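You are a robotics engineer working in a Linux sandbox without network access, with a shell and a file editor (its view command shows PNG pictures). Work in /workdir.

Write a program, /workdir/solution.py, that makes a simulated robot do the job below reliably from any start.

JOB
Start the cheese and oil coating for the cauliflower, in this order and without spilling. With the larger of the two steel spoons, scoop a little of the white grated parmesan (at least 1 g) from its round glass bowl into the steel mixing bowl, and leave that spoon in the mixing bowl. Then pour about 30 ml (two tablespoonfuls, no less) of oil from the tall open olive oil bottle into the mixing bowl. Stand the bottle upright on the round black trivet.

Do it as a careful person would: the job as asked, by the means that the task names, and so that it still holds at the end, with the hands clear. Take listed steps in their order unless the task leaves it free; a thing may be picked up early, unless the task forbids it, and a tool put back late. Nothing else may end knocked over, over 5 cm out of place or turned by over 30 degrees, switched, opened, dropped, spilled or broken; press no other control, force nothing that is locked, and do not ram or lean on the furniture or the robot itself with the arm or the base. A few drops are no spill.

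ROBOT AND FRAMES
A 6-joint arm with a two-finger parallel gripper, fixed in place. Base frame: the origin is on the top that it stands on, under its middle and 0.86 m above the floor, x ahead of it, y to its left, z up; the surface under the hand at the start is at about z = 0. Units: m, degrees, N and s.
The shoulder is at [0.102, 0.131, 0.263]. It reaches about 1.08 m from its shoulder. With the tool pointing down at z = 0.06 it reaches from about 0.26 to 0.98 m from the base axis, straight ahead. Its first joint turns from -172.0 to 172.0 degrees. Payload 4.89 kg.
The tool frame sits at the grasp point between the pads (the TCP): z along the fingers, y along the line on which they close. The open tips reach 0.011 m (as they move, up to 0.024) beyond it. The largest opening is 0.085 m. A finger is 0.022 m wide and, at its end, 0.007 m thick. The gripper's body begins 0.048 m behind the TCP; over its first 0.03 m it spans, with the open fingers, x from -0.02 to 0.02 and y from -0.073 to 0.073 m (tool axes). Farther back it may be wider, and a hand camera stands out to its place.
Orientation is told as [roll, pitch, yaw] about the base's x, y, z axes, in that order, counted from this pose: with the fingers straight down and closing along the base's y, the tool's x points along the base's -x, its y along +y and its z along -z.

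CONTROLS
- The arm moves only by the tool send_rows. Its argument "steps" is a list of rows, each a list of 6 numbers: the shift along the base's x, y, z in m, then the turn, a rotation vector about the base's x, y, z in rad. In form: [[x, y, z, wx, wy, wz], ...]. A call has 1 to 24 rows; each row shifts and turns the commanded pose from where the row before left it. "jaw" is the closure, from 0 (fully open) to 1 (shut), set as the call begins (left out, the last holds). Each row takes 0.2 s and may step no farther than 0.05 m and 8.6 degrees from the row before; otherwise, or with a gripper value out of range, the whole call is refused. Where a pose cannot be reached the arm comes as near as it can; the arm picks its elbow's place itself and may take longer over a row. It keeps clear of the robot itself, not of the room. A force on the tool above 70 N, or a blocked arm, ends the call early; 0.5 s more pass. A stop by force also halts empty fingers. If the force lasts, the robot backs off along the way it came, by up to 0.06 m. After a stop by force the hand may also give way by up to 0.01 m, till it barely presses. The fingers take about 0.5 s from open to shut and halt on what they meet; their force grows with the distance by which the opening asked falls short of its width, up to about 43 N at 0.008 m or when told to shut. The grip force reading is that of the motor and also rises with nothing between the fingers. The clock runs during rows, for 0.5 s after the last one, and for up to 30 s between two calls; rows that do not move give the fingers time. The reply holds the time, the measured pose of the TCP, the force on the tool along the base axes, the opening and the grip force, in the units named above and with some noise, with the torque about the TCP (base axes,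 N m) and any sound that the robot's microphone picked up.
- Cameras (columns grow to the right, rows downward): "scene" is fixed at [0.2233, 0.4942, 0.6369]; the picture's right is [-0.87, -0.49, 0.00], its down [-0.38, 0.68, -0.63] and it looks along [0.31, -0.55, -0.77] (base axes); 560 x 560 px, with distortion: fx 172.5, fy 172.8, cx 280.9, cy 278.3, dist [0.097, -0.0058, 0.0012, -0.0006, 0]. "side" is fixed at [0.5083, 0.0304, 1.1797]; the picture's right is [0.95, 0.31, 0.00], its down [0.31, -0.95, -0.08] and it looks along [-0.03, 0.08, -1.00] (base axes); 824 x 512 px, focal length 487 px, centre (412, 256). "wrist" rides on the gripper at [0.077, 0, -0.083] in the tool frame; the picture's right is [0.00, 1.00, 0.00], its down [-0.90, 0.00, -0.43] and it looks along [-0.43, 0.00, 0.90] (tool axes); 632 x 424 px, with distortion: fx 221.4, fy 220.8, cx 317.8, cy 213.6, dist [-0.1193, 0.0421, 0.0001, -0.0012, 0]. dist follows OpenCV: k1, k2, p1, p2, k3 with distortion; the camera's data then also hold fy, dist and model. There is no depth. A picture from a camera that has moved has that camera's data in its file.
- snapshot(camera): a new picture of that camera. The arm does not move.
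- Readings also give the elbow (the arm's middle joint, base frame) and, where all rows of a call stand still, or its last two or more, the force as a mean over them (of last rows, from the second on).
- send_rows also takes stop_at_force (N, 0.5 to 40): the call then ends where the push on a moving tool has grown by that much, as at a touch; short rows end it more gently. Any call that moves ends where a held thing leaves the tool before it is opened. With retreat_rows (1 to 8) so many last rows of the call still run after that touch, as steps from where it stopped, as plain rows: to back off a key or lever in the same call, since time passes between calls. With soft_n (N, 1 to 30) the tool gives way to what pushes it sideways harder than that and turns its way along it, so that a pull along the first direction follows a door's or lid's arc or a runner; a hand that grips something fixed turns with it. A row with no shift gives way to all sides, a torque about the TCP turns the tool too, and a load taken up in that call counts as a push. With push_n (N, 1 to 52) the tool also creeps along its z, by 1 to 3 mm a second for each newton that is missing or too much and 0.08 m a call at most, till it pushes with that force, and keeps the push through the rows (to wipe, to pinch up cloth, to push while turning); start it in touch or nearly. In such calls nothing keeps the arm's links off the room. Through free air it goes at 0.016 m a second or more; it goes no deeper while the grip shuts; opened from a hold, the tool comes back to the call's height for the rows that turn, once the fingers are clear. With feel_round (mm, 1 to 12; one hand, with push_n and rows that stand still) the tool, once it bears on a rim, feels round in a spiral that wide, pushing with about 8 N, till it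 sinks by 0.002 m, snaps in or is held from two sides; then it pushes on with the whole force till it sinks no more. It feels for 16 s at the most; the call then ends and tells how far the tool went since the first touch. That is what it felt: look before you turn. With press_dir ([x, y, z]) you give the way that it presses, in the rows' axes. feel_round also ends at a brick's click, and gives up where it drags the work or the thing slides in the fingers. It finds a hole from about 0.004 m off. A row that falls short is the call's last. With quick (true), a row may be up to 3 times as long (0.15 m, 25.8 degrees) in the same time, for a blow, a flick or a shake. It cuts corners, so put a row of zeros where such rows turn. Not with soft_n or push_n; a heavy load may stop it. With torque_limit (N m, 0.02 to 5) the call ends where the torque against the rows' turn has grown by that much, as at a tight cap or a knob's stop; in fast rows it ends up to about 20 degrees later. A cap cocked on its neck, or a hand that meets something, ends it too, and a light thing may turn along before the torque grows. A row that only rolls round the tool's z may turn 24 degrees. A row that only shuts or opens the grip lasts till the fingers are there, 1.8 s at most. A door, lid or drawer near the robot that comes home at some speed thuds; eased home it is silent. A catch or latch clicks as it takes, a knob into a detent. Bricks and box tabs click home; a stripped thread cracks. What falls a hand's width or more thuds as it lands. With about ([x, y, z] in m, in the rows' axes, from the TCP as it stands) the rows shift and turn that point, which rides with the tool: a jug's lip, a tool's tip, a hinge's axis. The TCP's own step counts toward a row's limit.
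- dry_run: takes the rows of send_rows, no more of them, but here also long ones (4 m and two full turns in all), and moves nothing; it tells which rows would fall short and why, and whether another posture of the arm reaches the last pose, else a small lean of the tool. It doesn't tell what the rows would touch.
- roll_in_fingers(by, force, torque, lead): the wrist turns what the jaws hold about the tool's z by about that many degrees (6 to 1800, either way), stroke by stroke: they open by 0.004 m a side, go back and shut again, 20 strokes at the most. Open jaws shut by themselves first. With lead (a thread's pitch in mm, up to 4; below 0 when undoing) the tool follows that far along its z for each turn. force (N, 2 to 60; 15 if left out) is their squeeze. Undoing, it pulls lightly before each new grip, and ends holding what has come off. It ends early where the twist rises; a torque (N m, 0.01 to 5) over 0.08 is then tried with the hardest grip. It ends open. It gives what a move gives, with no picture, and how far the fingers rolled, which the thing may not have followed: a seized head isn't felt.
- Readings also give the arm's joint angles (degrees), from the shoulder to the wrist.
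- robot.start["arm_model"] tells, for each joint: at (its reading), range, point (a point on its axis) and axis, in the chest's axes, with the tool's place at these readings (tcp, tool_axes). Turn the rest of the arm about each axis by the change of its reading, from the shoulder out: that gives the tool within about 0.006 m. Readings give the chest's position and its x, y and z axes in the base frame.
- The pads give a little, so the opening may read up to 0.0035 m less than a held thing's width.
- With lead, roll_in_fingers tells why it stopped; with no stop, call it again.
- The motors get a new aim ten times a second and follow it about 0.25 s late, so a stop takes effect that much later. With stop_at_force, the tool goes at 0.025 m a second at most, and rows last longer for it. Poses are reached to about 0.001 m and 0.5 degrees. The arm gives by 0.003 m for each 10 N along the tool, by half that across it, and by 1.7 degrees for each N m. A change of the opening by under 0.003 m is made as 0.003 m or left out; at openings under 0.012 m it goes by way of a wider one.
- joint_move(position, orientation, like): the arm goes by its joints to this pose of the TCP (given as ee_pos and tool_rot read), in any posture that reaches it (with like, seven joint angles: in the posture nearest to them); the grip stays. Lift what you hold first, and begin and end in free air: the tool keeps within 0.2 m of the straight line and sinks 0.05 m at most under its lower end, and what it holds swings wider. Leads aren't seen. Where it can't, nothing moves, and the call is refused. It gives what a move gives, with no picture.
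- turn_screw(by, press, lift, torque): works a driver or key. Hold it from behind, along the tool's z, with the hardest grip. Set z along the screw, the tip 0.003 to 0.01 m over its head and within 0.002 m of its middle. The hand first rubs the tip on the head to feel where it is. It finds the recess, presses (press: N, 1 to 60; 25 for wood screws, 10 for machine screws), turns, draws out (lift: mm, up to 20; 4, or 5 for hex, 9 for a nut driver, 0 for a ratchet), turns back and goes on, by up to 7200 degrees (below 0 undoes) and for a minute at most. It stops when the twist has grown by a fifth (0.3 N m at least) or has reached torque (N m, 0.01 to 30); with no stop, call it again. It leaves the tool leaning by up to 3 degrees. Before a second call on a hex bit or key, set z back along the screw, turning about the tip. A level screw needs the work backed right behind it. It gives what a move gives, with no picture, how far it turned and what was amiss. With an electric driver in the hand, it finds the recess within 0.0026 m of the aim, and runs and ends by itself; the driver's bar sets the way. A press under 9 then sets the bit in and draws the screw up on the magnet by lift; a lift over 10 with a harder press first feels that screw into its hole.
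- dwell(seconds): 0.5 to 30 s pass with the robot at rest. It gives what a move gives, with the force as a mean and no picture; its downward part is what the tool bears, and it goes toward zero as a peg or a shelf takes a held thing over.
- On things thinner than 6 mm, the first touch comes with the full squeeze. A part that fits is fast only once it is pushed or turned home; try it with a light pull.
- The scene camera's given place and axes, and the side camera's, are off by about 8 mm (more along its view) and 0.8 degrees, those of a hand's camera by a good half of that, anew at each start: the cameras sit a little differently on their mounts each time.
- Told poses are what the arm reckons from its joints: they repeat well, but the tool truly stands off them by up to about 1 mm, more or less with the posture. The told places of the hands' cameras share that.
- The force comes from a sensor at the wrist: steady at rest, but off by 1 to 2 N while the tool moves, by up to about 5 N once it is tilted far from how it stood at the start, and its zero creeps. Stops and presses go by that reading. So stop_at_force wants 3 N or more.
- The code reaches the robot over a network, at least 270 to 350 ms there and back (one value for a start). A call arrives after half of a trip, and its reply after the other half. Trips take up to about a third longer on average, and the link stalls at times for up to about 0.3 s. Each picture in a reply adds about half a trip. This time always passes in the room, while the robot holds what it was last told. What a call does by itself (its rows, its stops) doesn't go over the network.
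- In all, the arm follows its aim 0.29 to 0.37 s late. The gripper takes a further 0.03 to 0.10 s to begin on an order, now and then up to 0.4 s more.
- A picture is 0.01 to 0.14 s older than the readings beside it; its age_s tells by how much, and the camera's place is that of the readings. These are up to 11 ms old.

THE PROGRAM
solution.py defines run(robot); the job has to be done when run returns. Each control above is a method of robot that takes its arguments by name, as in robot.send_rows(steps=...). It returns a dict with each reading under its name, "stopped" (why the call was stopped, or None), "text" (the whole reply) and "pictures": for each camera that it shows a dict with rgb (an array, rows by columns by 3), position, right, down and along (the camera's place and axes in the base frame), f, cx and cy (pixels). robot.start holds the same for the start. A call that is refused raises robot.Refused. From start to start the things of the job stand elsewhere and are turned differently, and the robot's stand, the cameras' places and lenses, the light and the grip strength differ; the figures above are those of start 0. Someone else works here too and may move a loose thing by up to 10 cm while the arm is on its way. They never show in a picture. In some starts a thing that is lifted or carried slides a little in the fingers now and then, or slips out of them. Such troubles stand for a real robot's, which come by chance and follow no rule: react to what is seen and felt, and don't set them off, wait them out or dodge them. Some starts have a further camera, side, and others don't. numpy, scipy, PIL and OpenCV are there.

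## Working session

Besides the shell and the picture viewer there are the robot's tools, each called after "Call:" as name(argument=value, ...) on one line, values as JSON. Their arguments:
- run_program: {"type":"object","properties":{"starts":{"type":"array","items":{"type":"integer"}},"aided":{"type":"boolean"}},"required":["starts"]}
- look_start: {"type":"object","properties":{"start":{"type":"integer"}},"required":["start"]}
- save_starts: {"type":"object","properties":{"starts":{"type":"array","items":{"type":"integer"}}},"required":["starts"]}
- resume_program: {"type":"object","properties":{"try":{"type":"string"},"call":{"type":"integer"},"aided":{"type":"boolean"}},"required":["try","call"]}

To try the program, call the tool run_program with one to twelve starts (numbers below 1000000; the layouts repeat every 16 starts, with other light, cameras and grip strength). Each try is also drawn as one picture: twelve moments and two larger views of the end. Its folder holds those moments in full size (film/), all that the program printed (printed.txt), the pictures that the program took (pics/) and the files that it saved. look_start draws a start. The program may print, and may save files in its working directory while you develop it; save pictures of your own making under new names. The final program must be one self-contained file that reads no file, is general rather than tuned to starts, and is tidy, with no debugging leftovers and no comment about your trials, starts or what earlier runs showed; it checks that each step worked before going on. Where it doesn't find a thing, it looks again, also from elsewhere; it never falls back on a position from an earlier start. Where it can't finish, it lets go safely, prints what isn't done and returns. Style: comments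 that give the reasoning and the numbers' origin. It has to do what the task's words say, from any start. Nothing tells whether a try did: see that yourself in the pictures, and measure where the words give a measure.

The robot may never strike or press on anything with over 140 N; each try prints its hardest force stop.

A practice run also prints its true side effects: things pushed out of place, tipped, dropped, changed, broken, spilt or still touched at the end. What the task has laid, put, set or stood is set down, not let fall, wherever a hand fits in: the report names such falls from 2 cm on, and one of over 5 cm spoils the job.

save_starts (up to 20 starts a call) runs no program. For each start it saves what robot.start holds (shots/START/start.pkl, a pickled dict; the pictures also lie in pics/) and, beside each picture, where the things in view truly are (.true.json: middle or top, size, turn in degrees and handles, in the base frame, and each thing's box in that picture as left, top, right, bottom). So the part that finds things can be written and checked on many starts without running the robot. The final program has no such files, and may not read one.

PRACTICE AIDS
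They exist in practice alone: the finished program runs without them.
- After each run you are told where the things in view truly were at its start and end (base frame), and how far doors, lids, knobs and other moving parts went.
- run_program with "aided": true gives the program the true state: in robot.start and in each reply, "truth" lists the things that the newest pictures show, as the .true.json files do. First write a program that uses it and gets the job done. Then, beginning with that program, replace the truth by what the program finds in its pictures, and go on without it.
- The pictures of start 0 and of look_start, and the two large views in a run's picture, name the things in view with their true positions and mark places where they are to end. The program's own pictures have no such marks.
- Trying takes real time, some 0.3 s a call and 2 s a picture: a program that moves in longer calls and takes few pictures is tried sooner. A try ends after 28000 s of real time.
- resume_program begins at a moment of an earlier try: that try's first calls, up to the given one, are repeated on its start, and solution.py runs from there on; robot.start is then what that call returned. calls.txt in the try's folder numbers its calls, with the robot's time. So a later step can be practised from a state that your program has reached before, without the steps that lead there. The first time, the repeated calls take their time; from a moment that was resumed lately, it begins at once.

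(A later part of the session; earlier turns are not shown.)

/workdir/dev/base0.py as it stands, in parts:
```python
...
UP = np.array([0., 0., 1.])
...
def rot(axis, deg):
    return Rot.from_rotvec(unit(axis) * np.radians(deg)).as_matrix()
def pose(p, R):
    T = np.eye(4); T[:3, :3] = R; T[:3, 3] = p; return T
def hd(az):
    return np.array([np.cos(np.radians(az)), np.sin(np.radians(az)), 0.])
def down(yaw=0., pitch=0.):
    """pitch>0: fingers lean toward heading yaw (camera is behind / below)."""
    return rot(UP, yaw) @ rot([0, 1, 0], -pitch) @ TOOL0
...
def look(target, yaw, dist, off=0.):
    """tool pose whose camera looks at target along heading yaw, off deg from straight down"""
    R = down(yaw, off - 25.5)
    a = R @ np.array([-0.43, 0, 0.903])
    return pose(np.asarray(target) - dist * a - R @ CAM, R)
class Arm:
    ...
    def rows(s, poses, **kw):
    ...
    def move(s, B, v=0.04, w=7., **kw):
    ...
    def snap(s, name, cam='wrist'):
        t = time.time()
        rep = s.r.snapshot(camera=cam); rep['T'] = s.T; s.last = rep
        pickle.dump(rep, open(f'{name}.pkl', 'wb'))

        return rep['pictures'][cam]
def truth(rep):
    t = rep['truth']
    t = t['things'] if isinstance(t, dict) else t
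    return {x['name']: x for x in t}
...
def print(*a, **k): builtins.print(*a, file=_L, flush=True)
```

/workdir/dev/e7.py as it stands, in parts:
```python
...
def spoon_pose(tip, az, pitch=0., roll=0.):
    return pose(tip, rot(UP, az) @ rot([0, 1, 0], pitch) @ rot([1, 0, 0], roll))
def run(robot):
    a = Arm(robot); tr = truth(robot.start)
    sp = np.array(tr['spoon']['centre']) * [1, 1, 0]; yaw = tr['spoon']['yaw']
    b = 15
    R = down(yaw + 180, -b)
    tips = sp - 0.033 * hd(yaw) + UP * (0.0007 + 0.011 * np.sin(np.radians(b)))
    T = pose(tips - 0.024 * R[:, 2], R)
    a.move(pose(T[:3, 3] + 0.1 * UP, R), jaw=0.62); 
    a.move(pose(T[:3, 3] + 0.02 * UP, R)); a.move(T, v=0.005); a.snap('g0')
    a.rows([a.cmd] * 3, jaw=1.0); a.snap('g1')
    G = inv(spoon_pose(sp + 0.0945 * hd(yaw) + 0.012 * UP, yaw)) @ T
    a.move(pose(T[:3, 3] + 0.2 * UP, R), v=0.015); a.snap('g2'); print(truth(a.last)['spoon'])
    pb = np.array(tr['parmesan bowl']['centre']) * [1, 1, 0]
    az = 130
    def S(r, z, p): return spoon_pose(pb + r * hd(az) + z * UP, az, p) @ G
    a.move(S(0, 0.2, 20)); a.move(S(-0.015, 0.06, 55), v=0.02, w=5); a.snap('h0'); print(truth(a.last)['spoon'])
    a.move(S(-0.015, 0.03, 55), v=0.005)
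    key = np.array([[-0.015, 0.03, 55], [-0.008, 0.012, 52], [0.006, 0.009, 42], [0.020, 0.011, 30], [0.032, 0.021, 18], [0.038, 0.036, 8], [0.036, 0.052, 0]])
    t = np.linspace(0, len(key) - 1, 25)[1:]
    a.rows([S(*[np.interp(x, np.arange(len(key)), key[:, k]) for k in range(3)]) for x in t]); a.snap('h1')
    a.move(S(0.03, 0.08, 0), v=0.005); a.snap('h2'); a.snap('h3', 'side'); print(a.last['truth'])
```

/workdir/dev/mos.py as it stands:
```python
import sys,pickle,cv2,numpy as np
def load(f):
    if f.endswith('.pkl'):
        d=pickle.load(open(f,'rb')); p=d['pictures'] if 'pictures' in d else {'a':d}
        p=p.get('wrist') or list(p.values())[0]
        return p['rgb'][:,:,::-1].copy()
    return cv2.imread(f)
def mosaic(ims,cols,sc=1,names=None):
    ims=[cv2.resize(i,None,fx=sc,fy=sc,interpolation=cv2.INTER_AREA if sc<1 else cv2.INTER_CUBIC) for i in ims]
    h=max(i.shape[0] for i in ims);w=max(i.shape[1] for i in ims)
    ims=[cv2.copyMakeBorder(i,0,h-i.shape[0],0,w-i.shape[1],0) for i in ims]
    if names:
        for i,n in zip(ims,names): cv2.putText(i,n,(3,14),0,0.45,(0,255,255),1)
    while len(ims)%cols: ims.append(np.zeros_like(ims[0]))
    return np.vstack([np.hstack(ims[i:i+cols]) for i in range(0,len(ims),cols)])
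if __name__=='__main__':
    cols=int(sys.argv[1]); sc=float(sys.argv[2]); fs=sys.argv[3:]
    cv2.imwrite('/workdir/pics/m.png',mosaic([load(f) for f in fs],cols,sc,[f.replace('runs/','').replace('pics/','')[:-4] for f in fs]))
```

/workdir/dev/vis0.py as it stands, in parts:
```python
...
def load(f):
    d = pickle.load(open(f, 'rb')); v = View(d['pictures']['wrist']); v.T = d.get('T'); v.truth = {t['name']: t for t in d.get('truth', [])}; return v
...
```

```bash
cd /workdir/runs/009_start0; cut -c1-250 log.txt;  ls -l --time-style=full-iso solution.py *.pkl | awk '{print $7,$9}' | sort | cut -c1-8,19- | tr '\n' ' '; python3 ../../dev/mos.py 3 1 g0.pkl g1.pkl g2.pkl h0.pkl h1.pkl h2.pkl
```

```text
rows 8 t 2.5 err [-0.3067 -0.7207 -0.1292] [0.17 0.14 0.15] q [-15.4  34.7   0.   91.  112.3  97.  -27.8] F [0.0, -1.0, -0.2] gap 0.0327 0.1 None 
rows 2 t 3.9 err [-0.2067 -0.0207 -0.4292] [0.07 0.12 0.17] q [-15.3  41.7   0.   93.3 121.6  97.  -27.7] F [-0.2, -1.7, -0.1] gap 0.0327 0.1 None 
rows 5 t 5.8 err [-0.2067 -0.1207 -0.0292] [0.09 0.02 0.17] q [-15.3  43.6   0.   93.5 123.8  97.  -27.7] F [0.2, -1.0, -0.1] gap 0.0327 0.1 None 
rows 3 t 8.1 err [-0.2067 -0.1207 -0.0292] [0.09 0.02 0.17] q [-15.3  43.6   0.   93.5 123.8  97.  -27.7] F [0.1, -0.8, -0.4] gap 0.0106 42.7 None 
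rows 14 t 12.3 err [-0.2067 -0.2207  0.1708] [ 0.12 -0.08  0.17] q [-15.4  28.    0.   85.3 100.   97.  -27.8] F [0.0, -1.0, -2.7] gap 0.0106 42.8 None 
{'name': 'spoon', 'centre': [0.63, -0.067, 0.209], 'size': [0.189, 0.039, 0.018], 'yaw': -167.0, 'tilt': 1, 'foot_top_z': [0.2, 0.218], 'handles': [[0.656, -0.061, 0.209]]}
rows 13 t 16.4 err [-0.9267 -0.6073 -0.973 ] [-0.09 -0.2   0.11] q [ 29.4 -21.9   0.  135.9 115.   95.1  79.2] F [0.6, 0.2, 0.1] gap 0.0106 43.0 None 
rows 7 t 18.7 err [-0.5841 -0.7011 -0.3785] [0.05 0.25 0.07] q [ 58.7   4.3   0.  135.1 124.3 127.3 113.8] F [0.4, 0.7, 2.7] gap 0.0106 43.0 None 
{'name': 'spoon', 'centre': [0.239, 0.284, 0.135], 'size': [0.189, 0.039, 0.018], 'yaw': 130.0, 'tilt': 55, 'foot_top_z': [0.052, 0.218], 'handles': [[0.249, 0.272, 0.156]]}
rows 6 t 21.4 err [-0.2841 -0.7011 -0.5785] [0.13 0.31 0.07] q [ 58.7   8.8   0.  136.8 130.5 127.2 113.6] F [0.0, 0.6, 2.8] gap 0.0099 42.6 None 
rows 24 t 27.2 err [-0.8078 -0.5485 -0.3292] [ 0.14 -0.01  0.17] q [ 17.8   9.3   0.  152.5 156.   76.1  66.9] F [0.3, 0.1, -0.9] gap 0.0099 42.8 None 
rows 6 t 29.8 err [-1.4646 -0.2523 -0.9292] [0.22 0.05 0.17] q [ 16.7   1.8   0.  151.4 147.1  76.1  65.8] F [0.1, -0.1, -1.8] gap 0.0099 42.9 None 
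[{'name': 'spoon', 'centre': [0.237, 0.285, 0.073], 'size': [0.189, 0.039, 0.018], 'yaw': 130.0, 'tilt': 4, 'foot_top_z': [0.059, 0.087], 'handles': [[0.254, 0.265, 0.074]]}, {'name': 'parmesan bowl', 'centre': [0.194, 0.34, 0.022], 'size': [0.106, 0
17:17:25 solution.py 17:17:36 g0.pkl 17:17:41 g1.pkl 17:17:51 g2.pkl 17:18:09 h0.pkl 17:18:49 h1.pkl 17:18:55 h2.pkl 17:18:57 h3.pkl 
```

View /workdir/pics/m.png

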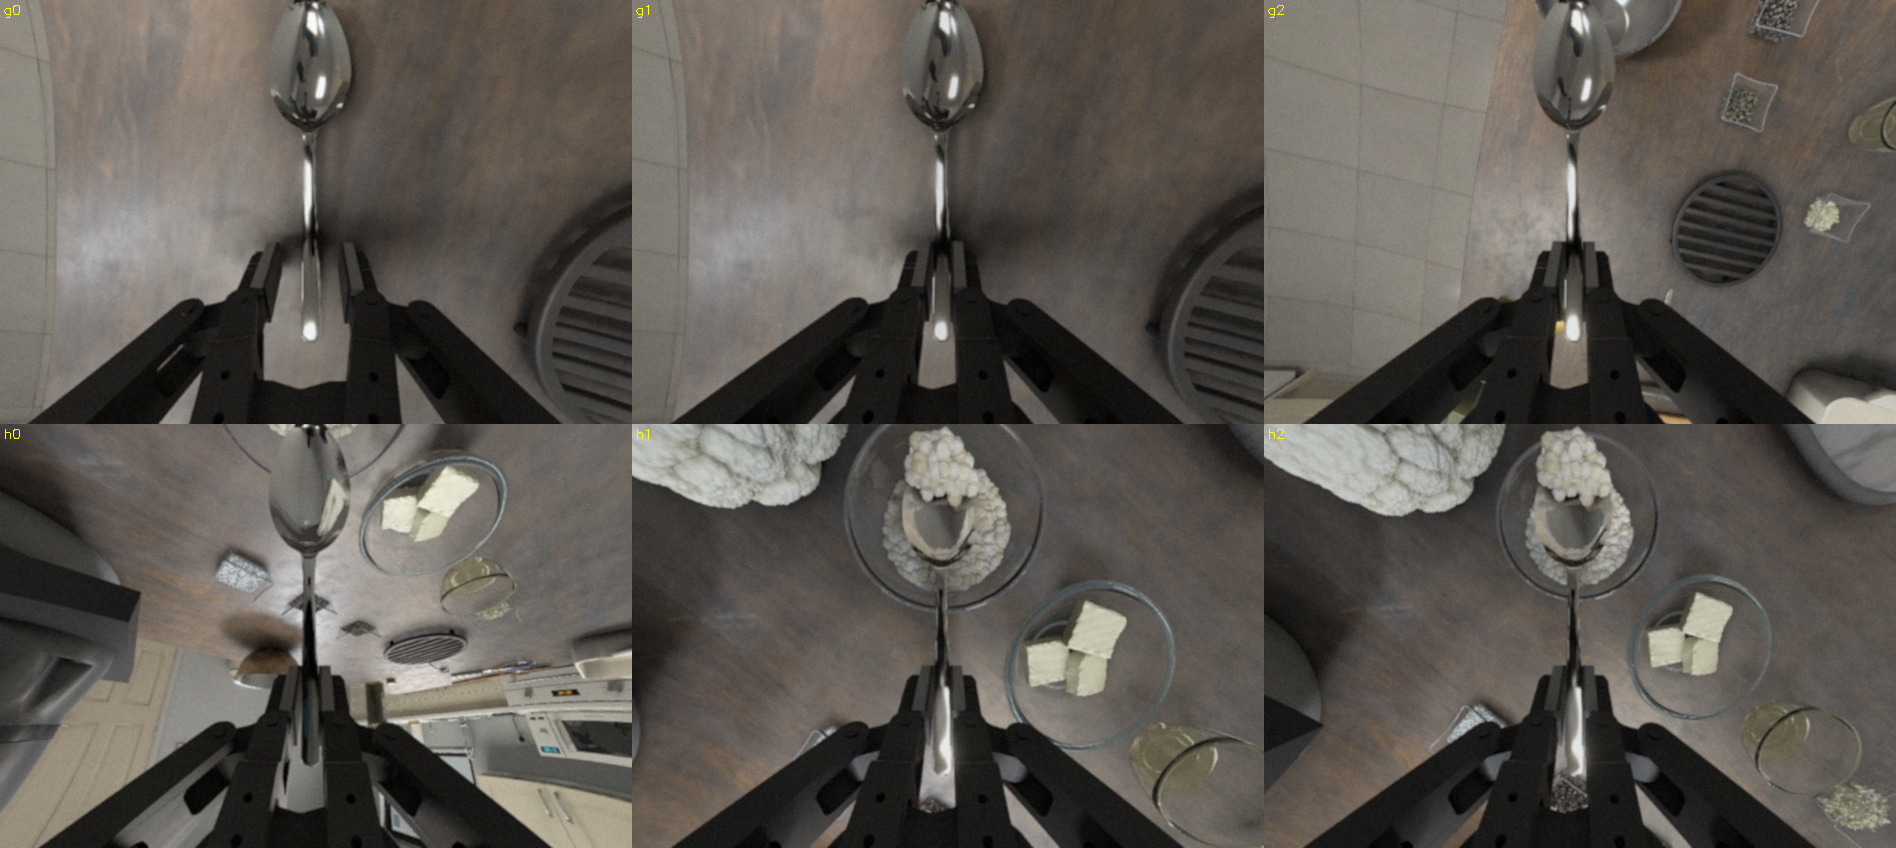

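```bash
cd /workdir/runs/009_start0; python3 - <<'E'
import pickle,cv2,numpy as np
def crop(f,x0,y0,x1,y1,s):
    d=pickle.load(open(f,'rb')); p=list(d['pictures'].values())[0]['rgb'][:,:,::-1]
    return cv2.resize(p[y0:y1,x0:x1],None,fx=s,fy=s,interpolation=cv2.INTER_CUBIC)
a=[crop('h3.pkl',250,60,410,220,4),crop('h2.pkl',230,0,390,160,4)]
cv2.imwrite('/workdir/pics/m.png',np.hstack(a))
E
cd /workdir; python3 - <<'E'
s=open('dev/e7.py').read()
s=s.replace("    a.move(S(-0.015, 0.03, 55), v=0.005)\n","    a.move(S(-0.015, 0.03, 55), v=0.005); a.snap('h00'); print(truth(a.last)['spoon'])\n")
s=s.replace("a.snap('h3', 'side'); print(a.last['truth'])","print(truth(a.last)['spoon'])")
s+='''    a.move(S(0.02, 0.12, -3), v=0.005)
    mb = np.array(tr['small mixing bowl']['centre']) * [1, 1, 0]
    az2 = 90
    def M(r, z, p, roll=0): return spoon_pose(mb + r * hd(az2) + z * UP, az2, p, roll) @ G
    a.move(M(0.03, 0.125, -3), v=0.01, w=2); a.snap('m0')
    a.move(M(0.03, 0.085, 5), v=0.005, w=2)
    a.move(M(0.015, 0.04, 28), v=0.005, w=2); a.snap('m1')
    a.move(M(0.008, 0.012, 38), v=0.003, w=2); a.snap('m2'); print(truth(a.last)['spoon'])
    a.rows([a.cmd] * 3, jaw=0.7); a.snap('m3'); print(truth(a.last)['spoon'])
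    T = a.cmd.copy(); T[:3, 3] -= 0.05 * T[:3, 2]; a.move(T, v=0.01)
    a.move(look(mb, az2 + 180, 0.25), jaw=0); a.snap('m4'); print(truth(a.last)['spoon'])
'''
open('dev/e7.py','w').write(s)
E
cat dev/base0.py dev/e7.py > solution.py
```

```text
(no output)
```

View /workdir/pics/m.png

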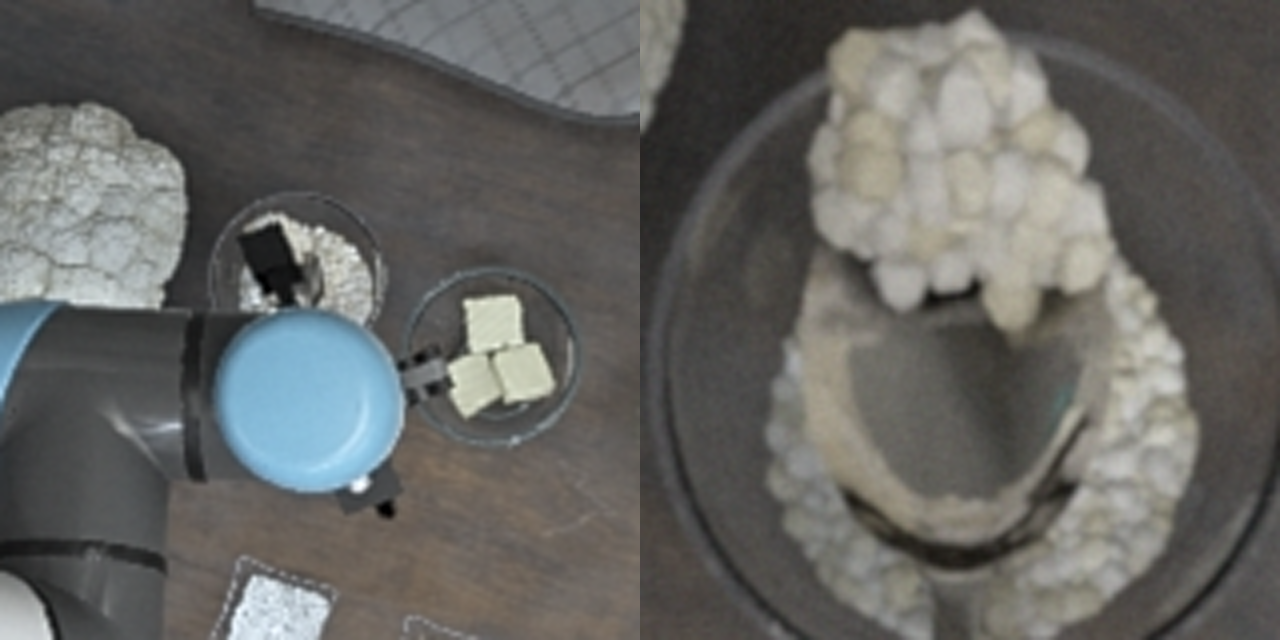

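Call:
run_program(starts=[0,16,32], aided=true)

```text
start 0: the program ran to its end; ended at 60 s after 31 calls; force stops 0; side effects: none; picture: runs/010_start0/film.png
truly, at the start (base frame, m): spoon middle [0.63, -0.067, 0.009], turned -167.0 degrees; parmesan bowl middle [0.193, 0.34, 0.022], turned 0.0 degrees; small mixing bowl middle [0.411, -0.087, 0.039], turned -88.0 degrees; olive oil bottle middle [0.868, -0.128, 0.144], turned -15.0 degrees; trivet middle [0.65, 0.171, 0.009], turned -89.0 degrees; seasoning dish middle [0.468, 0.132, 0.012], turned -1.0 degrees; pepper dish middle [0.348, 0.138, 0.012], turned 0.0 degrees
truly, at the end (base frame, m): spoon middle [0.643, -0.062, 0.009], turned -168.0 degrees; parmesan bowl middle [0.193, 0.34, 0.022], turned 0.0 degrees; small mixing bowl middle [0.448, -0.044, 0.039], turned -88.0 degrees; olive oil bottle middle [0.868, -0.128, 0.144], turned -15.0 degrees; trivet middle [0.65, 0.171, 0.009], turned -89.0 degrees; seasoning dish middle [0.468, 0.132, 0.012], turned -1.0 degrees; pepper dish middle [0.348, 0.138, 0.012], turned 0.0 degrees; salt dish middle [0.24, 0.14, 0.012], turned -1.0 degrees

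start 16: the program ran to its end; ended at 63 s after 31 calls; force stops 0; side effects: none; picture: runs/010_start16/film.png
truly, at the start (base frame, m): spoon middle [0.63, -0.067, 0.009], turned -167.0 degrees; parmesan bowl middle [0.193, 0.34, 0.022], turned 0.0 degrees; small mixing bowl middle [0.411, -0.087, 0.039], turned -88.0 degrees; olive oil bottle middle [0.868, -0.128, 0.144], turned -15.0 degrees; trivet middle [0.65, 0.171, 0.009], turned -89.0 degrees; seasoning dish middle [0.468, 0.132, 0.012], turned -1.0 degrees; glass oil cup middle [0.451, 0.328, 0.022], turned 0.0 degrees; pepper dish middle [0.348, 0.138, 0.012], turned 0.0 degrees; garlic dish middle [0.587, 0.326, 0.012], turned -3.0 degrees; butter pat middle [0.335, 0.332, 0.016]; butter bowl middle [0.319, 0.33, 0.021], turned 0.0 degrees; butter pat middle [0.307, 0.319, 0.011]; butter pat middle [0.311, 0.354, 0.022]; salt dish middle [0.24, 0.14, 0.012], turned -1.0 degrees
truly, at the end (base frame, m): spoon middle [0.412, -0.156, 0.068], turned 90.0 degrees; parmesan bowl middle [0.194, 0.34, 0.022], turned 0.0 degrees; small mixing bowl middle [0.411, -0.087, 0.039], turned -88.0 degrees; olive oil bottle middle [0.868, -0.128, 0.144], turned -15.0 degrees; trivet middle [0.65, 0.171, 0.009], turned -89.0 degrees; seasoning dish middle [0.468, 0.132, 0.012], turned -1.0 degrees; pepper dish middle [0.348, 0.138, 0.012], turned 0.0 degrees; salt dish middle [0.24, 0.14, 0.012], turned -1.0 degrees
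truly, parts that move: dial turns from 0 (shut) to 355 (open) degrees: 0 at the start, 0 to 0 on the way, 0 at the end

start 32: the program ran to its end; ended at 63 s after 31 calls; force stops 0; side effects: none; picture: runs/010_start32/film.png
truly, at the start (base frame, m): spoon middle [0.63, -0.067, 0.009], turned -167.0 degrees; parmesan bowl middle [0.193, 0.34, 0.022], turned 0.0 degrees; small mixing bowl middle [0.411, -0.087, 0.039], turned -88.0 degrees; olive oil bottle middle [0.868, -0.128, 0.144], turned -15.0 degrees; trivet middle [0.65, 0.171, 0.009], turned -89.0 degrees; glass oil cup middle [0.451, 0.328, 0.022], turned 0.0 degrees; garlic dish middle [0.587, 0.326, 0.012], turned -3.0 degrees; seasoning dish middle [0.468, 0.132, 0.012], turned -1.0 degrees; butter pat middle [0.335, 0.332, 0.016]; pepper dish middle [0.348, 0.138, 0.012], turned 0.0 degrees; butter bowl middle [0.319, 0.33, 0.021], turned 0.0 degrees; butter pat middle [0.311, 0.354, 0.022]; butter pat middle [0.307, 0.319, 0.011]
truly, at the end (base frame, m): spoon middle [0.233, 0.293, 0.043], turned 131.0 degrees; parmesan bowl middle [0.194, 0.34, 0.022], turned 0.0 degrees; small mixing bowl middle [0.411, -0.087, 0.039], turned -88.0 degrees; olive oil bottle middle [0.868, -0.128, 0.144], turned -15.0 degrees; trivet middle [0.65, 0.171, 0.009], turned -89.0 degrees; seasoning dish middle [0.468, 0.132, 0.012], turned -1.0 degrees; pepper dish middle [0.348, 0.138, 0.012], turned 0.0 degrees; salt dish middle [0.24, 0.14, 0.012], turned -1.0 degrees
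truly, parts that move: dial turns from 0 (shut) to 355 (open) degrees: 0 at the start, 0 to 0 on the way, 0 at the end
```

```bash
cd /workdir/runs; for s in 0 16 32; do echo == $s; sed -E "s/err \[.*\] F/F/; s/'name': 'spoon', //; s/'size[^]]*\], //; s/, 'handles.*//" 010_start$s/log.txt | cut -c1-150 | head -$([ $s = 16 ] && echo 30 || echo 16); done; python3 ../dev/mos.py 5 0.6 010_start16/{h0,h00,h1,h2,m0,m1,m2,m3,m4}.pkl 010_start0/g2.pkl 010_start32/{g2,h0,h00,h1,h2}.pkl
```

```text
== 0
rows 8 t 2.5 F [0.0, -1.0, -0.2] gap 0.0327 0.1 None 
rows 2 t 3.9 F [-0.2, -1.7, -0.1] gap 0.0327 0.1 None 
rows 5 t 5.8 F [0.2, -1.0, -0.1] gap 0.0327 0.1 None 
rows 3 t 8.1 F [0.1, -0.8, -0.4] gap 0.0106 42.7 None 
rows 14 t 10.8 F [-0.1, -1.6, -1.8] gap 0.0 34.5 stopped in row 8: the held thing left the tool; the commanded pose is now the measured one 
time: 10.8
ee_pos: [0.6679, -0.0584, 0.1256]
tool_rot: [0.1, 14.9, 13.2]
force: [-0.1, -1.6, -1.8]
torque: [0.21, 0.07, -0.09]
finger_gap: 0.0
gripper_force: 34.5
joint angles: [-15.4, 34.7, 0.0, 91.2, 112.7, 97.0, -27.8]
elbow: [0.2949, -0.0571, 0.612]
joints allow a turn about the tool's z of: [200.0, -140.0]
chest position: [0.0, -0.0002, 0.2631]
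== 16
rows 10 t 2.9 F [0.1, 0.4, 0.4] gap 0.0327 0.1 None 
rows 2 t 4.3 F [0.1, 0.3, 0.4] gap 0.0327 0.1 None 
rows 5 t 6.3 F [0.4, 0.4, 0.4] gap 0.0327 0.0 None 
rows 3 t 8.6 F [0.3, 0.3, 0.6] gap 0.0106 34.1 None 
rows 14 t 13.0 F [0.4, 0.1, -0.5] gap 0.0106 33.7 None 
{'centre': [0.63, -0.068, 0.21], 'yaw': -168.0, 'tilt': 3, 'foot_top_z': [0.199, 0.22]
rows 13 t 17.0 F [0.5, -0.3, -0.2] gap 0.0103 33.7 None 
rows 7 t 19.4 F [0.7, 0.0, 1.8] gap 0.0103 33.8 None 
{'centre': [0.245, 0.279, 0.135], 'yaw': 130.0, 'tilt': 63, 'foot_top_z': [0.046, 0.223]
rows 6 t 22.1 F [0.3, 0.4, 1.6] gap 0.0103 33.3 None 
{'centre': [0.245, 0.279, 0.105], 'yaw': 130.0, 'tilt': 63, 'foot_top_z': [0.017, 0.194]
rows 24 t 28.6 F [0.0, 0.1, -0.4] gap 0.0103 33.8 None 
rows 6 t 31.3 F [0.0, 0.0, -0.7] gap 0.0103 33.5 None 
{'centre': [0.237, 0.287, 0.073], 'yaw': 130.0, 'tilt': 5, 'foot_top_z': [0.059, 0.088]
rows 7 t 34.2 F [0.2, -0.3, -0.9] gap 0.0103 34.0 None 
rows 24 t 40.1 F [0.3, -0.2, -0.7] gap 0.0103 33.9 None 
rows 23 t 45.7 F [0.6, -0.4, -0.6] gap 0.0103 34.0 None 
rows 5 t 48.3 F [0.5, -0.5, -0.3] gap 0.0103 33.8 None 
rows 12 t 51.7 F [0.0, 0.0, 0.3] gap 0.0103 33.8 None 
rows 6 t 54.6 F [0.1, 0.1, 0.7] gap 0.0103 33.9 None 
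{'centre': [0.412, -0.16, 0.067], 'yaw': 90.0, 'tilt': 41, 'foot_top_z': [-0.002, 0.137]
rows 3 t 57.1 F [0.0, 0.4, 1.2] gap 0.0258 0.1 None 
{'centre': [0.412, -0.156, 0.068], 'yaw': 90.0, 'tilt': 45, 'foot_top_z': [-0.006, 0.143]
rows 6 t 59.9 F [0.3, -0.1, 0.8] gap 0.0258 0.0 None 
rows 7 t 62.4 F [0.2, -1.1, -0.6] gap 0.0851 0.1 None 
{'centre': [0.412, -0.156, 0.068], 'yaw': 90.0, 'tilt': 45, 'foot_top_z': [-0.006, 0.143]
== 32
rows 11 t 3.1 F [1.3, -0.1, -0.2] gap 0.0328 0.0 None 
rows 2 t 4.5 F [0.7, -0.9, 0.1] gap 0.0328 0.0 None 
rows 5 t 6.6 F [0.9, 0.1, -0.2] gap 0.0328 0.1 None 
rows 3 t 9.1 F [0.6, 0.4, -0.2] gap 0.0109 39.6 None 
rows 14 t 13.5 F [0.8, -0.5, -1.5] gap 0.0109 40.2 None 
{'centre': [0.63, -0.066, 0.207], 'yaw': -167.0, 'tilt': 2, 'foot_top_z': [0.194, 0.22]
rows 13 t 17.7 F [0.1, -0.5, -1.0] gap 0.0105 39.7 None 
rows 7 t 20.1 F [-2.6, -1.2, 0.9] gap 0.0105 39.5 None 
{'centre': [0.241, 0.282, 0.134], 'yaw': 130.0, 'tilt': 59, 'foot_top_z': [0.048, 0.22]
rows 6 t 23.1 F [-3.1, -0.8, 0.5] gap 0.0105 40.0 None 
{'centre': [0.241, 0.282, 0.104], 'yaw': 130.0, 'tilt': 59, 'foot_top_z': [0.018, 0.19]
rows 24 t 28.2 F [0.3, -0.5, 0.0] gap 0.0 32.8 stopped in row 18: the held thing left the tool; the commanded pose is now the measured one 
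time: 28.2
ee_pos: [0.2517, 0.2697, 0.0731]
tool_rot: [0.1, 1.2, -49.8]
force: [0.3, -0.5, 0.0]
```

View /workdir/pics/m.png

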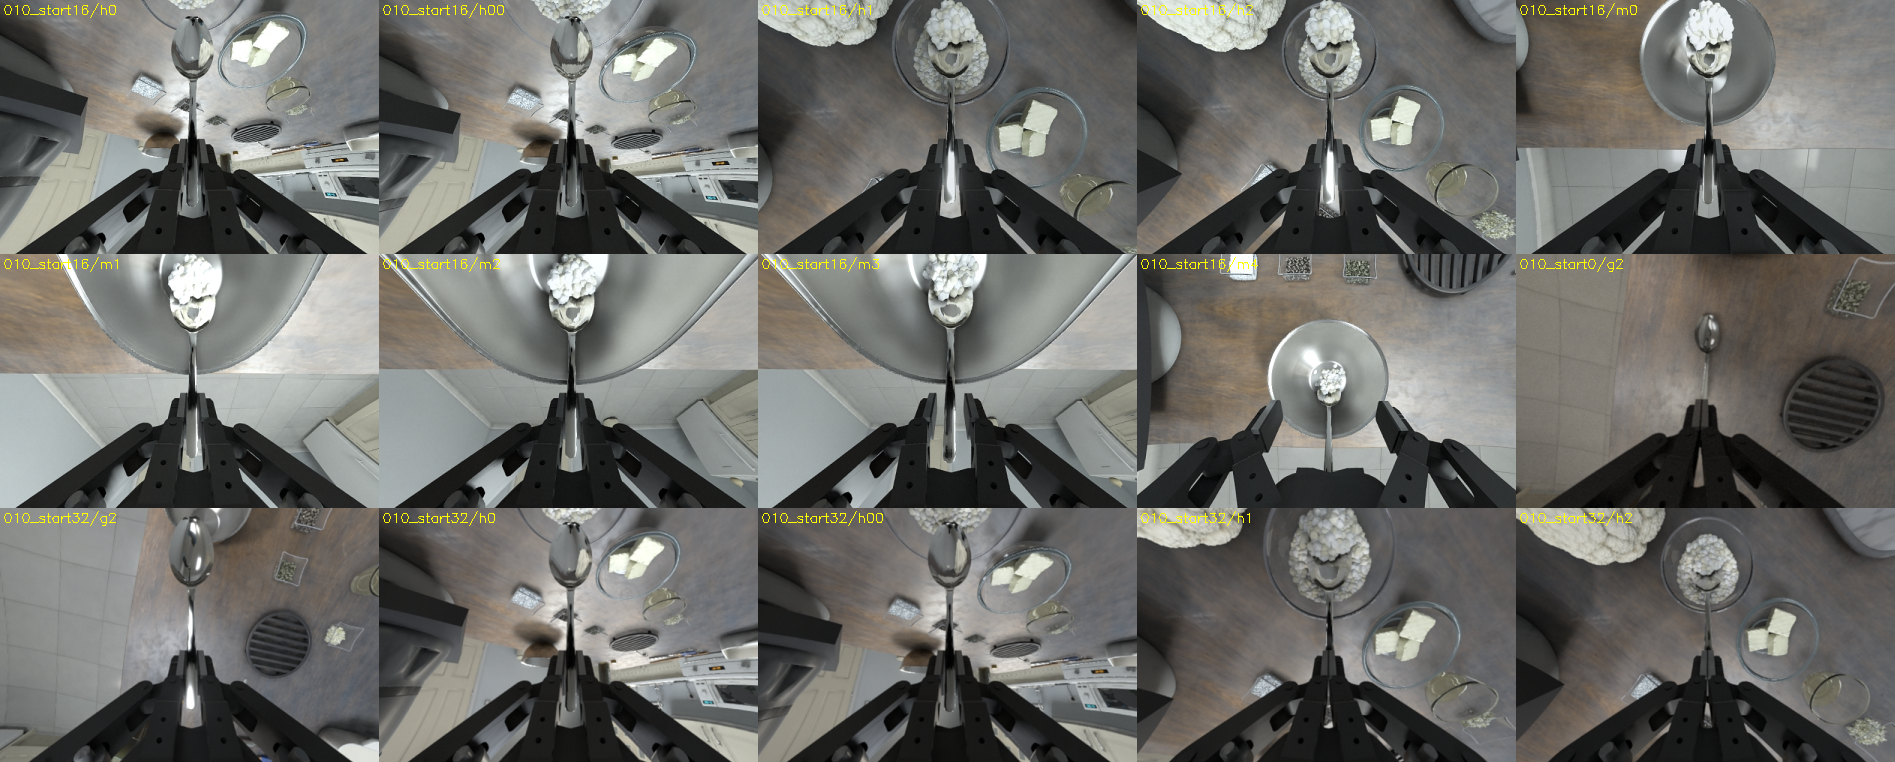

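```bash
cd /workdir; cat >> dev/base0.py <<'E'
def inv(T): return np.linalg.inv(T)
def spoon_pose(tip, az, pitch=0., roll=0.):
    return pose(tip, rot(UP, az) @ rot([0, 1, 0], pitch) @ rot([1, 0, 0], roll))
E
cat > dev/e8.py <<'E'
def run(robot):
    a = Arm(robot); tr = truth(robot.start)
    V = [(-0.033, 15, 1.0), (-0.02, 6, 1.0), (-0.02, 6, 0.93), (0.0, 8, 1.0)]
    k = int(os.getcwd().split('start')[-1]) // 16
    sp0 = np.array(tr['spoon']['centre']) * [1, 1, 0]
    for s, b, jaw in V[k % 4:] + V[:k % 4]:
        tr = truth(a.rep)
        sp = np.array(tr['spoon']['centre']) * [1, 1, 0]; yaw = tr['spoon']['yaw']
        R = down(yaw + 180, -b)
        tips = sp + s * hd(yaw) + UP * (0.0005 + 0.011 * np.sin(np.radians(b)))
        T = pose(tips - 0.024 * R[:, 2], R)
        a.move(pose(T[:3, 3] + 0.03 * UP, R), jaw=0.62); a.move(T, v=0.008)
        a.rows([a.cmd] * 3, jaw=jaw)
        out = []
        c0 = (inv(a.T) @ np.r_[truth(a.rep)['spoon']['centre'], 1])[:3]
        def log(tag):
            t = truth(a.rep)['spoon']; c = (inv(a.T) @ np.r_[t['centre'], 1])[:3] - c0
            out.append('%s %d,%d,%d t%d g%.1f' % (tag, *np.round(c * 1000), t['tilt'], a.rep['finger_gap'] * 1000))
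            return a.rep['finger_gap'] > 0.002
        log('shut F%d' % a.rep['gripper_force'])
        U = pose(T[:3, 3] + 0.1 * UP, R)
        for tag, P, v, w in (('up', pose(T[:3, 3] + 0.03 * UP, R), 0.005, 3), ('up2', U, 0.015, 3), ('rest', U, 0.005, 3), ('tilt', pose(U[:3, 3] + 0.06 * UP, R @ rot([0, 1, 0], -50)), 0.02, 6), ('back', U, 0.02, 6),
                             ('side', pose(U[:3, 3] + [0, 0.2, 0], R), 0.04, 6), ('back', U, 0.04, 6)):
            a.move(P, v=v, w=w)
            if not log(tag): break
        else:
            a.move(pose(T[:3, 3] + 0.004 * UP, R), v=0.01)
        a.rows([a.cmd] * 3, jaw=0.62)
        a.move(pose(a.cmd[:3, 3] + 0.03 * UP, R))
        print('@', s, b, jaw, ' | '.join(out))
E
cat dev/base0.py dev/e8.py > solution.py
```

```text
(no output)
```

Call:
run_program(starts=[0,16,32,48,64,80], aided=true)

```text
start 0: the program ran to its end; ended at 105 s after 52 calls; force stops 0; side effects: none; picture: runs/011_start0/film.png
truly, at the start (base frame, m): spoon middle [0.63, -0.067, 0.009], turned -167.0 degrees; parmesan bowl middle [0.193, 0.34, 0.022], turned 0.0 degrees; small mixing bowl middle [0.411, -0.087, 0.039], turned -88.0 degrees; olive oil bottle middle [0.868, -0.128, 0.144], turned -15.0 degrees; trivet middle [0.65, 0.171, 0.009], turned -89.0 degrees; seasoning dish middle [0.468, 0.132, 0.012], turned -1.0 degrees; pepper dish middle [0.348, 0.138, 0.012], turned 0.0 degrees
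truly, at the end (base frame, m): spoon middle [0.65, -0.047, 0.009], turned -163.0 degrees; parmesan bowl middle [0.193, 0.34, 0.022], turned 0.0 degrees; small mixing bowl middle [0.411, -0.087, 0.039], turned -88.0 degrees; olive oil bottle middle [0.868, -0.128, 0.144], turned -15.0 degrees; trivet middle [0.65, 0.171, 0.009], turned -89.0 degrees; lid middle [0.86, -0.05, 0.01], turned 0.0 degrees; seasoning dish middle [0.468, 0.132, 0.012], turned -1.0 degrees; teaspoon middle [0.83, 0.125, 0.007], turned 4.0 degrees; pepper dish middle [0.348, 0.138, 0.012], turned 0.0 degrees; garlic dish middle [0.587, 0.326, 0.012], turned -3.0 degrees; whisk middle [0.965, 0.23, 0.023], turned 92.0 degrees; glass oil cup middle [0.451, 0.328, 0.022], turned 0.0 degrees

start 16: the program ran to its end; ended at 108 s after 52 calls; force stops 0; side effects: none; picture: runs/011_start16/film.png
truly, at the start (base frame, m): spoon middle [0.63, -0.067, 0.009], turned -167.0 degrees; parmesan bowl middle [0.193, 0.34, 0.022], turned 0.0 degrees; small mixing bowl middle [0.411, -0.087, 0.039], turned -88.0 degrees; olive oil bottle middle [0.868, -0.128, 0.144], turned -15.0 degrees; trivet middle [0.65, 0.171, 0.009], turned -89.0 degrees; seasoning dish middle [0.468, 0.132, 0.012], turned -1.0 degrees; glass oil cup middle [0.451, 0.328, 0.022], turned 0.0 degrees; pepper dish middle [0.348, 0.138, 0.012], turned 0.0 degrees; garlic dish middle [0.587, 0.326, 0.012], turned -3.0 degrees; butter pat middle [0.335, 0.332, 0.016]; butter bowl middle [0.319, 0.33, 0.021], turned 0.0 degrees; butter pat middle [0.307, 0.319, 0.011]; butter pat middle [0.311, 0.354, 0.022]; salt dish middle [0.24, 0.14, 0.012], turned -1.0 degrees
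truly, at the end (base frame, m): spoon middle [0.634, -0.07, 0.009], turned -167.0 degrees; parmesan bowl middle [0.193, 0.34, 0.022], turned 0.0 degrees; small mixing bowl middle [0.411, -0.087, 0.039], turned -88.0 degrees; olive oil bottle middle [0.868, -0.128, 0.144], turned -15.0 degrees; trivet middle [0.65, 0.171, 0.009], turned -89.0 degrees; lid middle [0.86, -0.05, 0.01], turned 0.0 degrees; teaspoon middle [0.83, 0.125, 0.007], turned 4.0 degrees; seasoning dish middle [0.468, 0.132, 0.012], turned -1.0 degrees; pepper dish middle [0.348, 0.138, 0.012], turned 0.0 degrees; whisk middle [0.965, 0.23, 0.023], turned 92.0 degrees; garlic dish middle [0.587, 0.326, 0.012], turned -3.0 degrees; glass oil cup middle [0.451, 0.328, 0.022], turned 0.0 degrees

start 32: the program ran to its end; ended at 109 s after 52 calls; force stops 0; side effects: none; picture: runs/011_start32/film.png
truly, at the start (base frame, m): spoon middle [0.63, -0.067, 0.009], turned -167.0 degrees; parmesan bowl middle [0.193, 0.34, 0.022], turned 0.0 degrees; small mixing bowl middle [0.411, -0.087, 0.039], turned -88.0 degrees; olive oil bottle middle [0.868, -0.128, 0.144], turned -15.0 degrees; trivet middle [0.65, 0.171, 0.009], turned -89.0 degrees; glass oil cup middle [0.451, 0.328, 0.022], turned 0.0 degrees; garlic dish middle [0.587, 0.326, 0.012], turned -3.0 degrees; seasoning dish middle [0.468, 0.132, 0.012], turned -1.0 degrees; butter pat middle [0.335, 0.332, 0.016]; pepper dish middle [0.348, 0.138, 0.012], turned 0.0 degrees; butter bowl middle [0.319, 0.33, 0.021], turned 0.0 degrees; butter pat middle [0.311, 0.354, 0.022]; butter pat middle [0.307, 0.319, 0.011]
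truly, at the end (base frame, m): spoon middle [0.631, -0.068, 0.009], turned -168.0 degrees; parmesan bowl middle [0.193, 0.34, 0.022], turned 0.0 degrees; small mixing bowl middle [0.411, -0.087, 0.039], turned -88.0 degrees; olive oil bottle middle [0.868, -0.128, 0.144], turned -15.0 degrees; trivet middle [0.65, 0.171, 0.009], turned -89.0 degrees; lid middle [0.86, -0.05, 0.01], turned 0.0 degrees; seasoning dish middle [0.468, 0.132, 0.012], turned -1.0 degrees; teaspoon middle [0.83, 0.125, 0.007], turned 4.0 degrees; pepper dish middle [0.348, 0.138, 0.012], turned 0.0 degrees; garlic dish middle [0.587, 0.326, 0.012], turned -3.0 degrees; whisk middle [0.965, 0.23, 0.023], turned 92.0 degrees; glass oil cup middle [0.451, 0.328, 0.022], turned 0.0 degrees

start 48: the program ran to its end; ended at 105 s after 52 calls; force stops 0; side effects: none; picture: runs/011_start48/film.png
truly, at the start (base frame, m): spoon middle [0.63, -0.067, 0.009], turned -167.0 degrees; parmesan bowl middle [0.193, 0.34, 0.022], turned 0.0 degrees; small mixing bowl middle [0.411, -0.087, 0.039], turned -88.0 degrees; olive oil bottle middle [0.868, -0.128, 0.144], turned -15.0 degrees; trivet middle [0.65, 0.171, 0.009], turned -89.0 degrees
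truly, at the end (base frame, m): spoon middle [0.63, -0.063, 0.009], turned -166.0 degrees; parmesan bowl middle [0.193, 0.34, 0.022], turned 0.0 degrees; small mixing bowl middle [0.411, -0.087, 0.039], turned -88.0 degrees; olive oil bottle middle [0.868, -0.128, 0.144], turned -15.0 degrees; trivet middle [0.65, 0.171, 0.009], turned -89.0 degrees; lid middle [0.86, -0.05, 0.01], turned 0.0 degrees; seasoning dish middle [0.468, 0.132, 0.012], turned -1.0 degrees; teaspoon middle [0.83, 0.125, 0.007], turned 4.0 degrees; pepper dish middle [0.348, 0.138, 0.012], turned 0.0 degrees; garlic dish middle [0.587, 0.326, 0.012], turned -3.0 degrees; whisk middle [0.965, 0.23, 0.023], turned 92.0 degrees; glass oil cup middle [0.451, 0.328, 0.022], turned 0.0 degrees

start 64: the program ran to its end; ended at 97 s after 49 calls; force stops 0; side effects: none; picture: runs/011_start64/film.png
truly, at the start (base frame, m): spoon middle [0.63, -0.067, 0.009], turned -167.0 degrees; parmesan bowl middle [0.193, 0.34, 0.022], turned 0.0 degrees; small mixing bowl middle [0.411, -0.087, 0.039], turned -88.0 degrees; olive oil bottle middle [0.868, -0.128, 0.144], turned -15.0 degrees; trivet middle [0.65, 0.171, 0.009], turned -89.0 degrees
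truly, at the end (base frame, m): spoon middle [0.733, -0.041, 0.009], turned -167.0 degrees; parmesan bowl middle [0.193, 0.34, 0.022], turned 0.0 degrees; small mixing bowl middle [0.411, -0.087, 0.039], turned -88.0 degrees; olive oil bottle middle [0.868, -0.128, 0.144], turned -15.0 degrees; trivet middle [0.65, 0.171, 0.009], turned -89.0 degrees; lid middle [0.86, -0.05, 0.01], turned 0.0 degrees; teaspoon middle [0.83, 0.125, 0.007], turned 4.0 degrees; seasoning dish middle [0.468, 0.132, 0.012], turned -1.0 degrees; whisk middle [0.965, 0.23, 0.023], turned 92.0 degrees; garlic dish middle [0.587, 0.326, 0.012], turned -3.0 degrees; pastry brush middle [1.035, 0.22, 0.006], turned 88.0 degrees; pepper dish middle [0.348, 0.138, 0.012], turned 0.0 degrees

start 80: the program ran to its end; ended at 89 s after 45 calls; force stops 0; side effects: none; picture: runs/011_start80/film.png
truly, at the start (base frame, m): spoon middle [0.63, -0.067, 0.009], turned -167.0 degrees; parmesan bowl middle [0.193, 0.34, 0.022], turned 0.0 degrees; small mixing bowl middle [0.411, -0.087, 0.039], turned -88.0 degrees; olive oil bottle middle [0.868, -0.128, 0.144], turned -15.0 degrees; trivet middle [0.65, 0.171, 0.009], turned -89.0 degrees; glass oil cup middle [0.451, 0.328, 0.022], turned 0.0 degrees; butter pat middle [0.311, 0.354, 0.022]; butter pat middle [0.335, 0.332, 0.016]; butter bowl middle [0.319, 0.33, 0.021], turned 0.0 degrees; butter pat middle [0.307, 0.319, 0.011]; garlic dish middle [0.587, 0.326, 0.012], turned -3.0 degrees; oven glove middle [0.239, 0.571, 0.014], turned 2.0 degrees; pepper dish middle [0.348, 0.138, 0.012], turned 0.0 degrees; seasoning dish middle [0.468, 0.132, 0.012], turned -1.0 degrees
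truly, at the end (base frame, m): spoon middle [0.672, -0.059, 0.009], turned -174.0 degrees; parmesan bowl middle [0.193, 0.34, 0.022], turned 0.0 degrees; small mixing bowl middle [0.411, -0.087, 0.039], turned -88.0 degrees; olive oil bottle middle [0.868, -0.128, 0.144], turned -15.0 degrees; trivet middle [0.65, 0.171, 0.009], turned -89.0 degrees; lid middle [0.86, -0.05, 0.01], turned 0.0 degrees; teaspoon middle [0.83, 0.125, 0.007], turned 4.0 degrees; seasoning dish middle [0.468, 0.132, 0.012], turned -1.0 degrees; whisk middle [0.965, 0.23, 0.023], turned 92.0 degrees; garlic dish middle [0.587, 0.326, 0.012], turned -3.0 degrees; pepper dish middle [0.348, 0.138, 0.012], turned 0.0 degrees; pastry brush middle [1.035, 0.22, 0.006], turned 88.0 degrees
```

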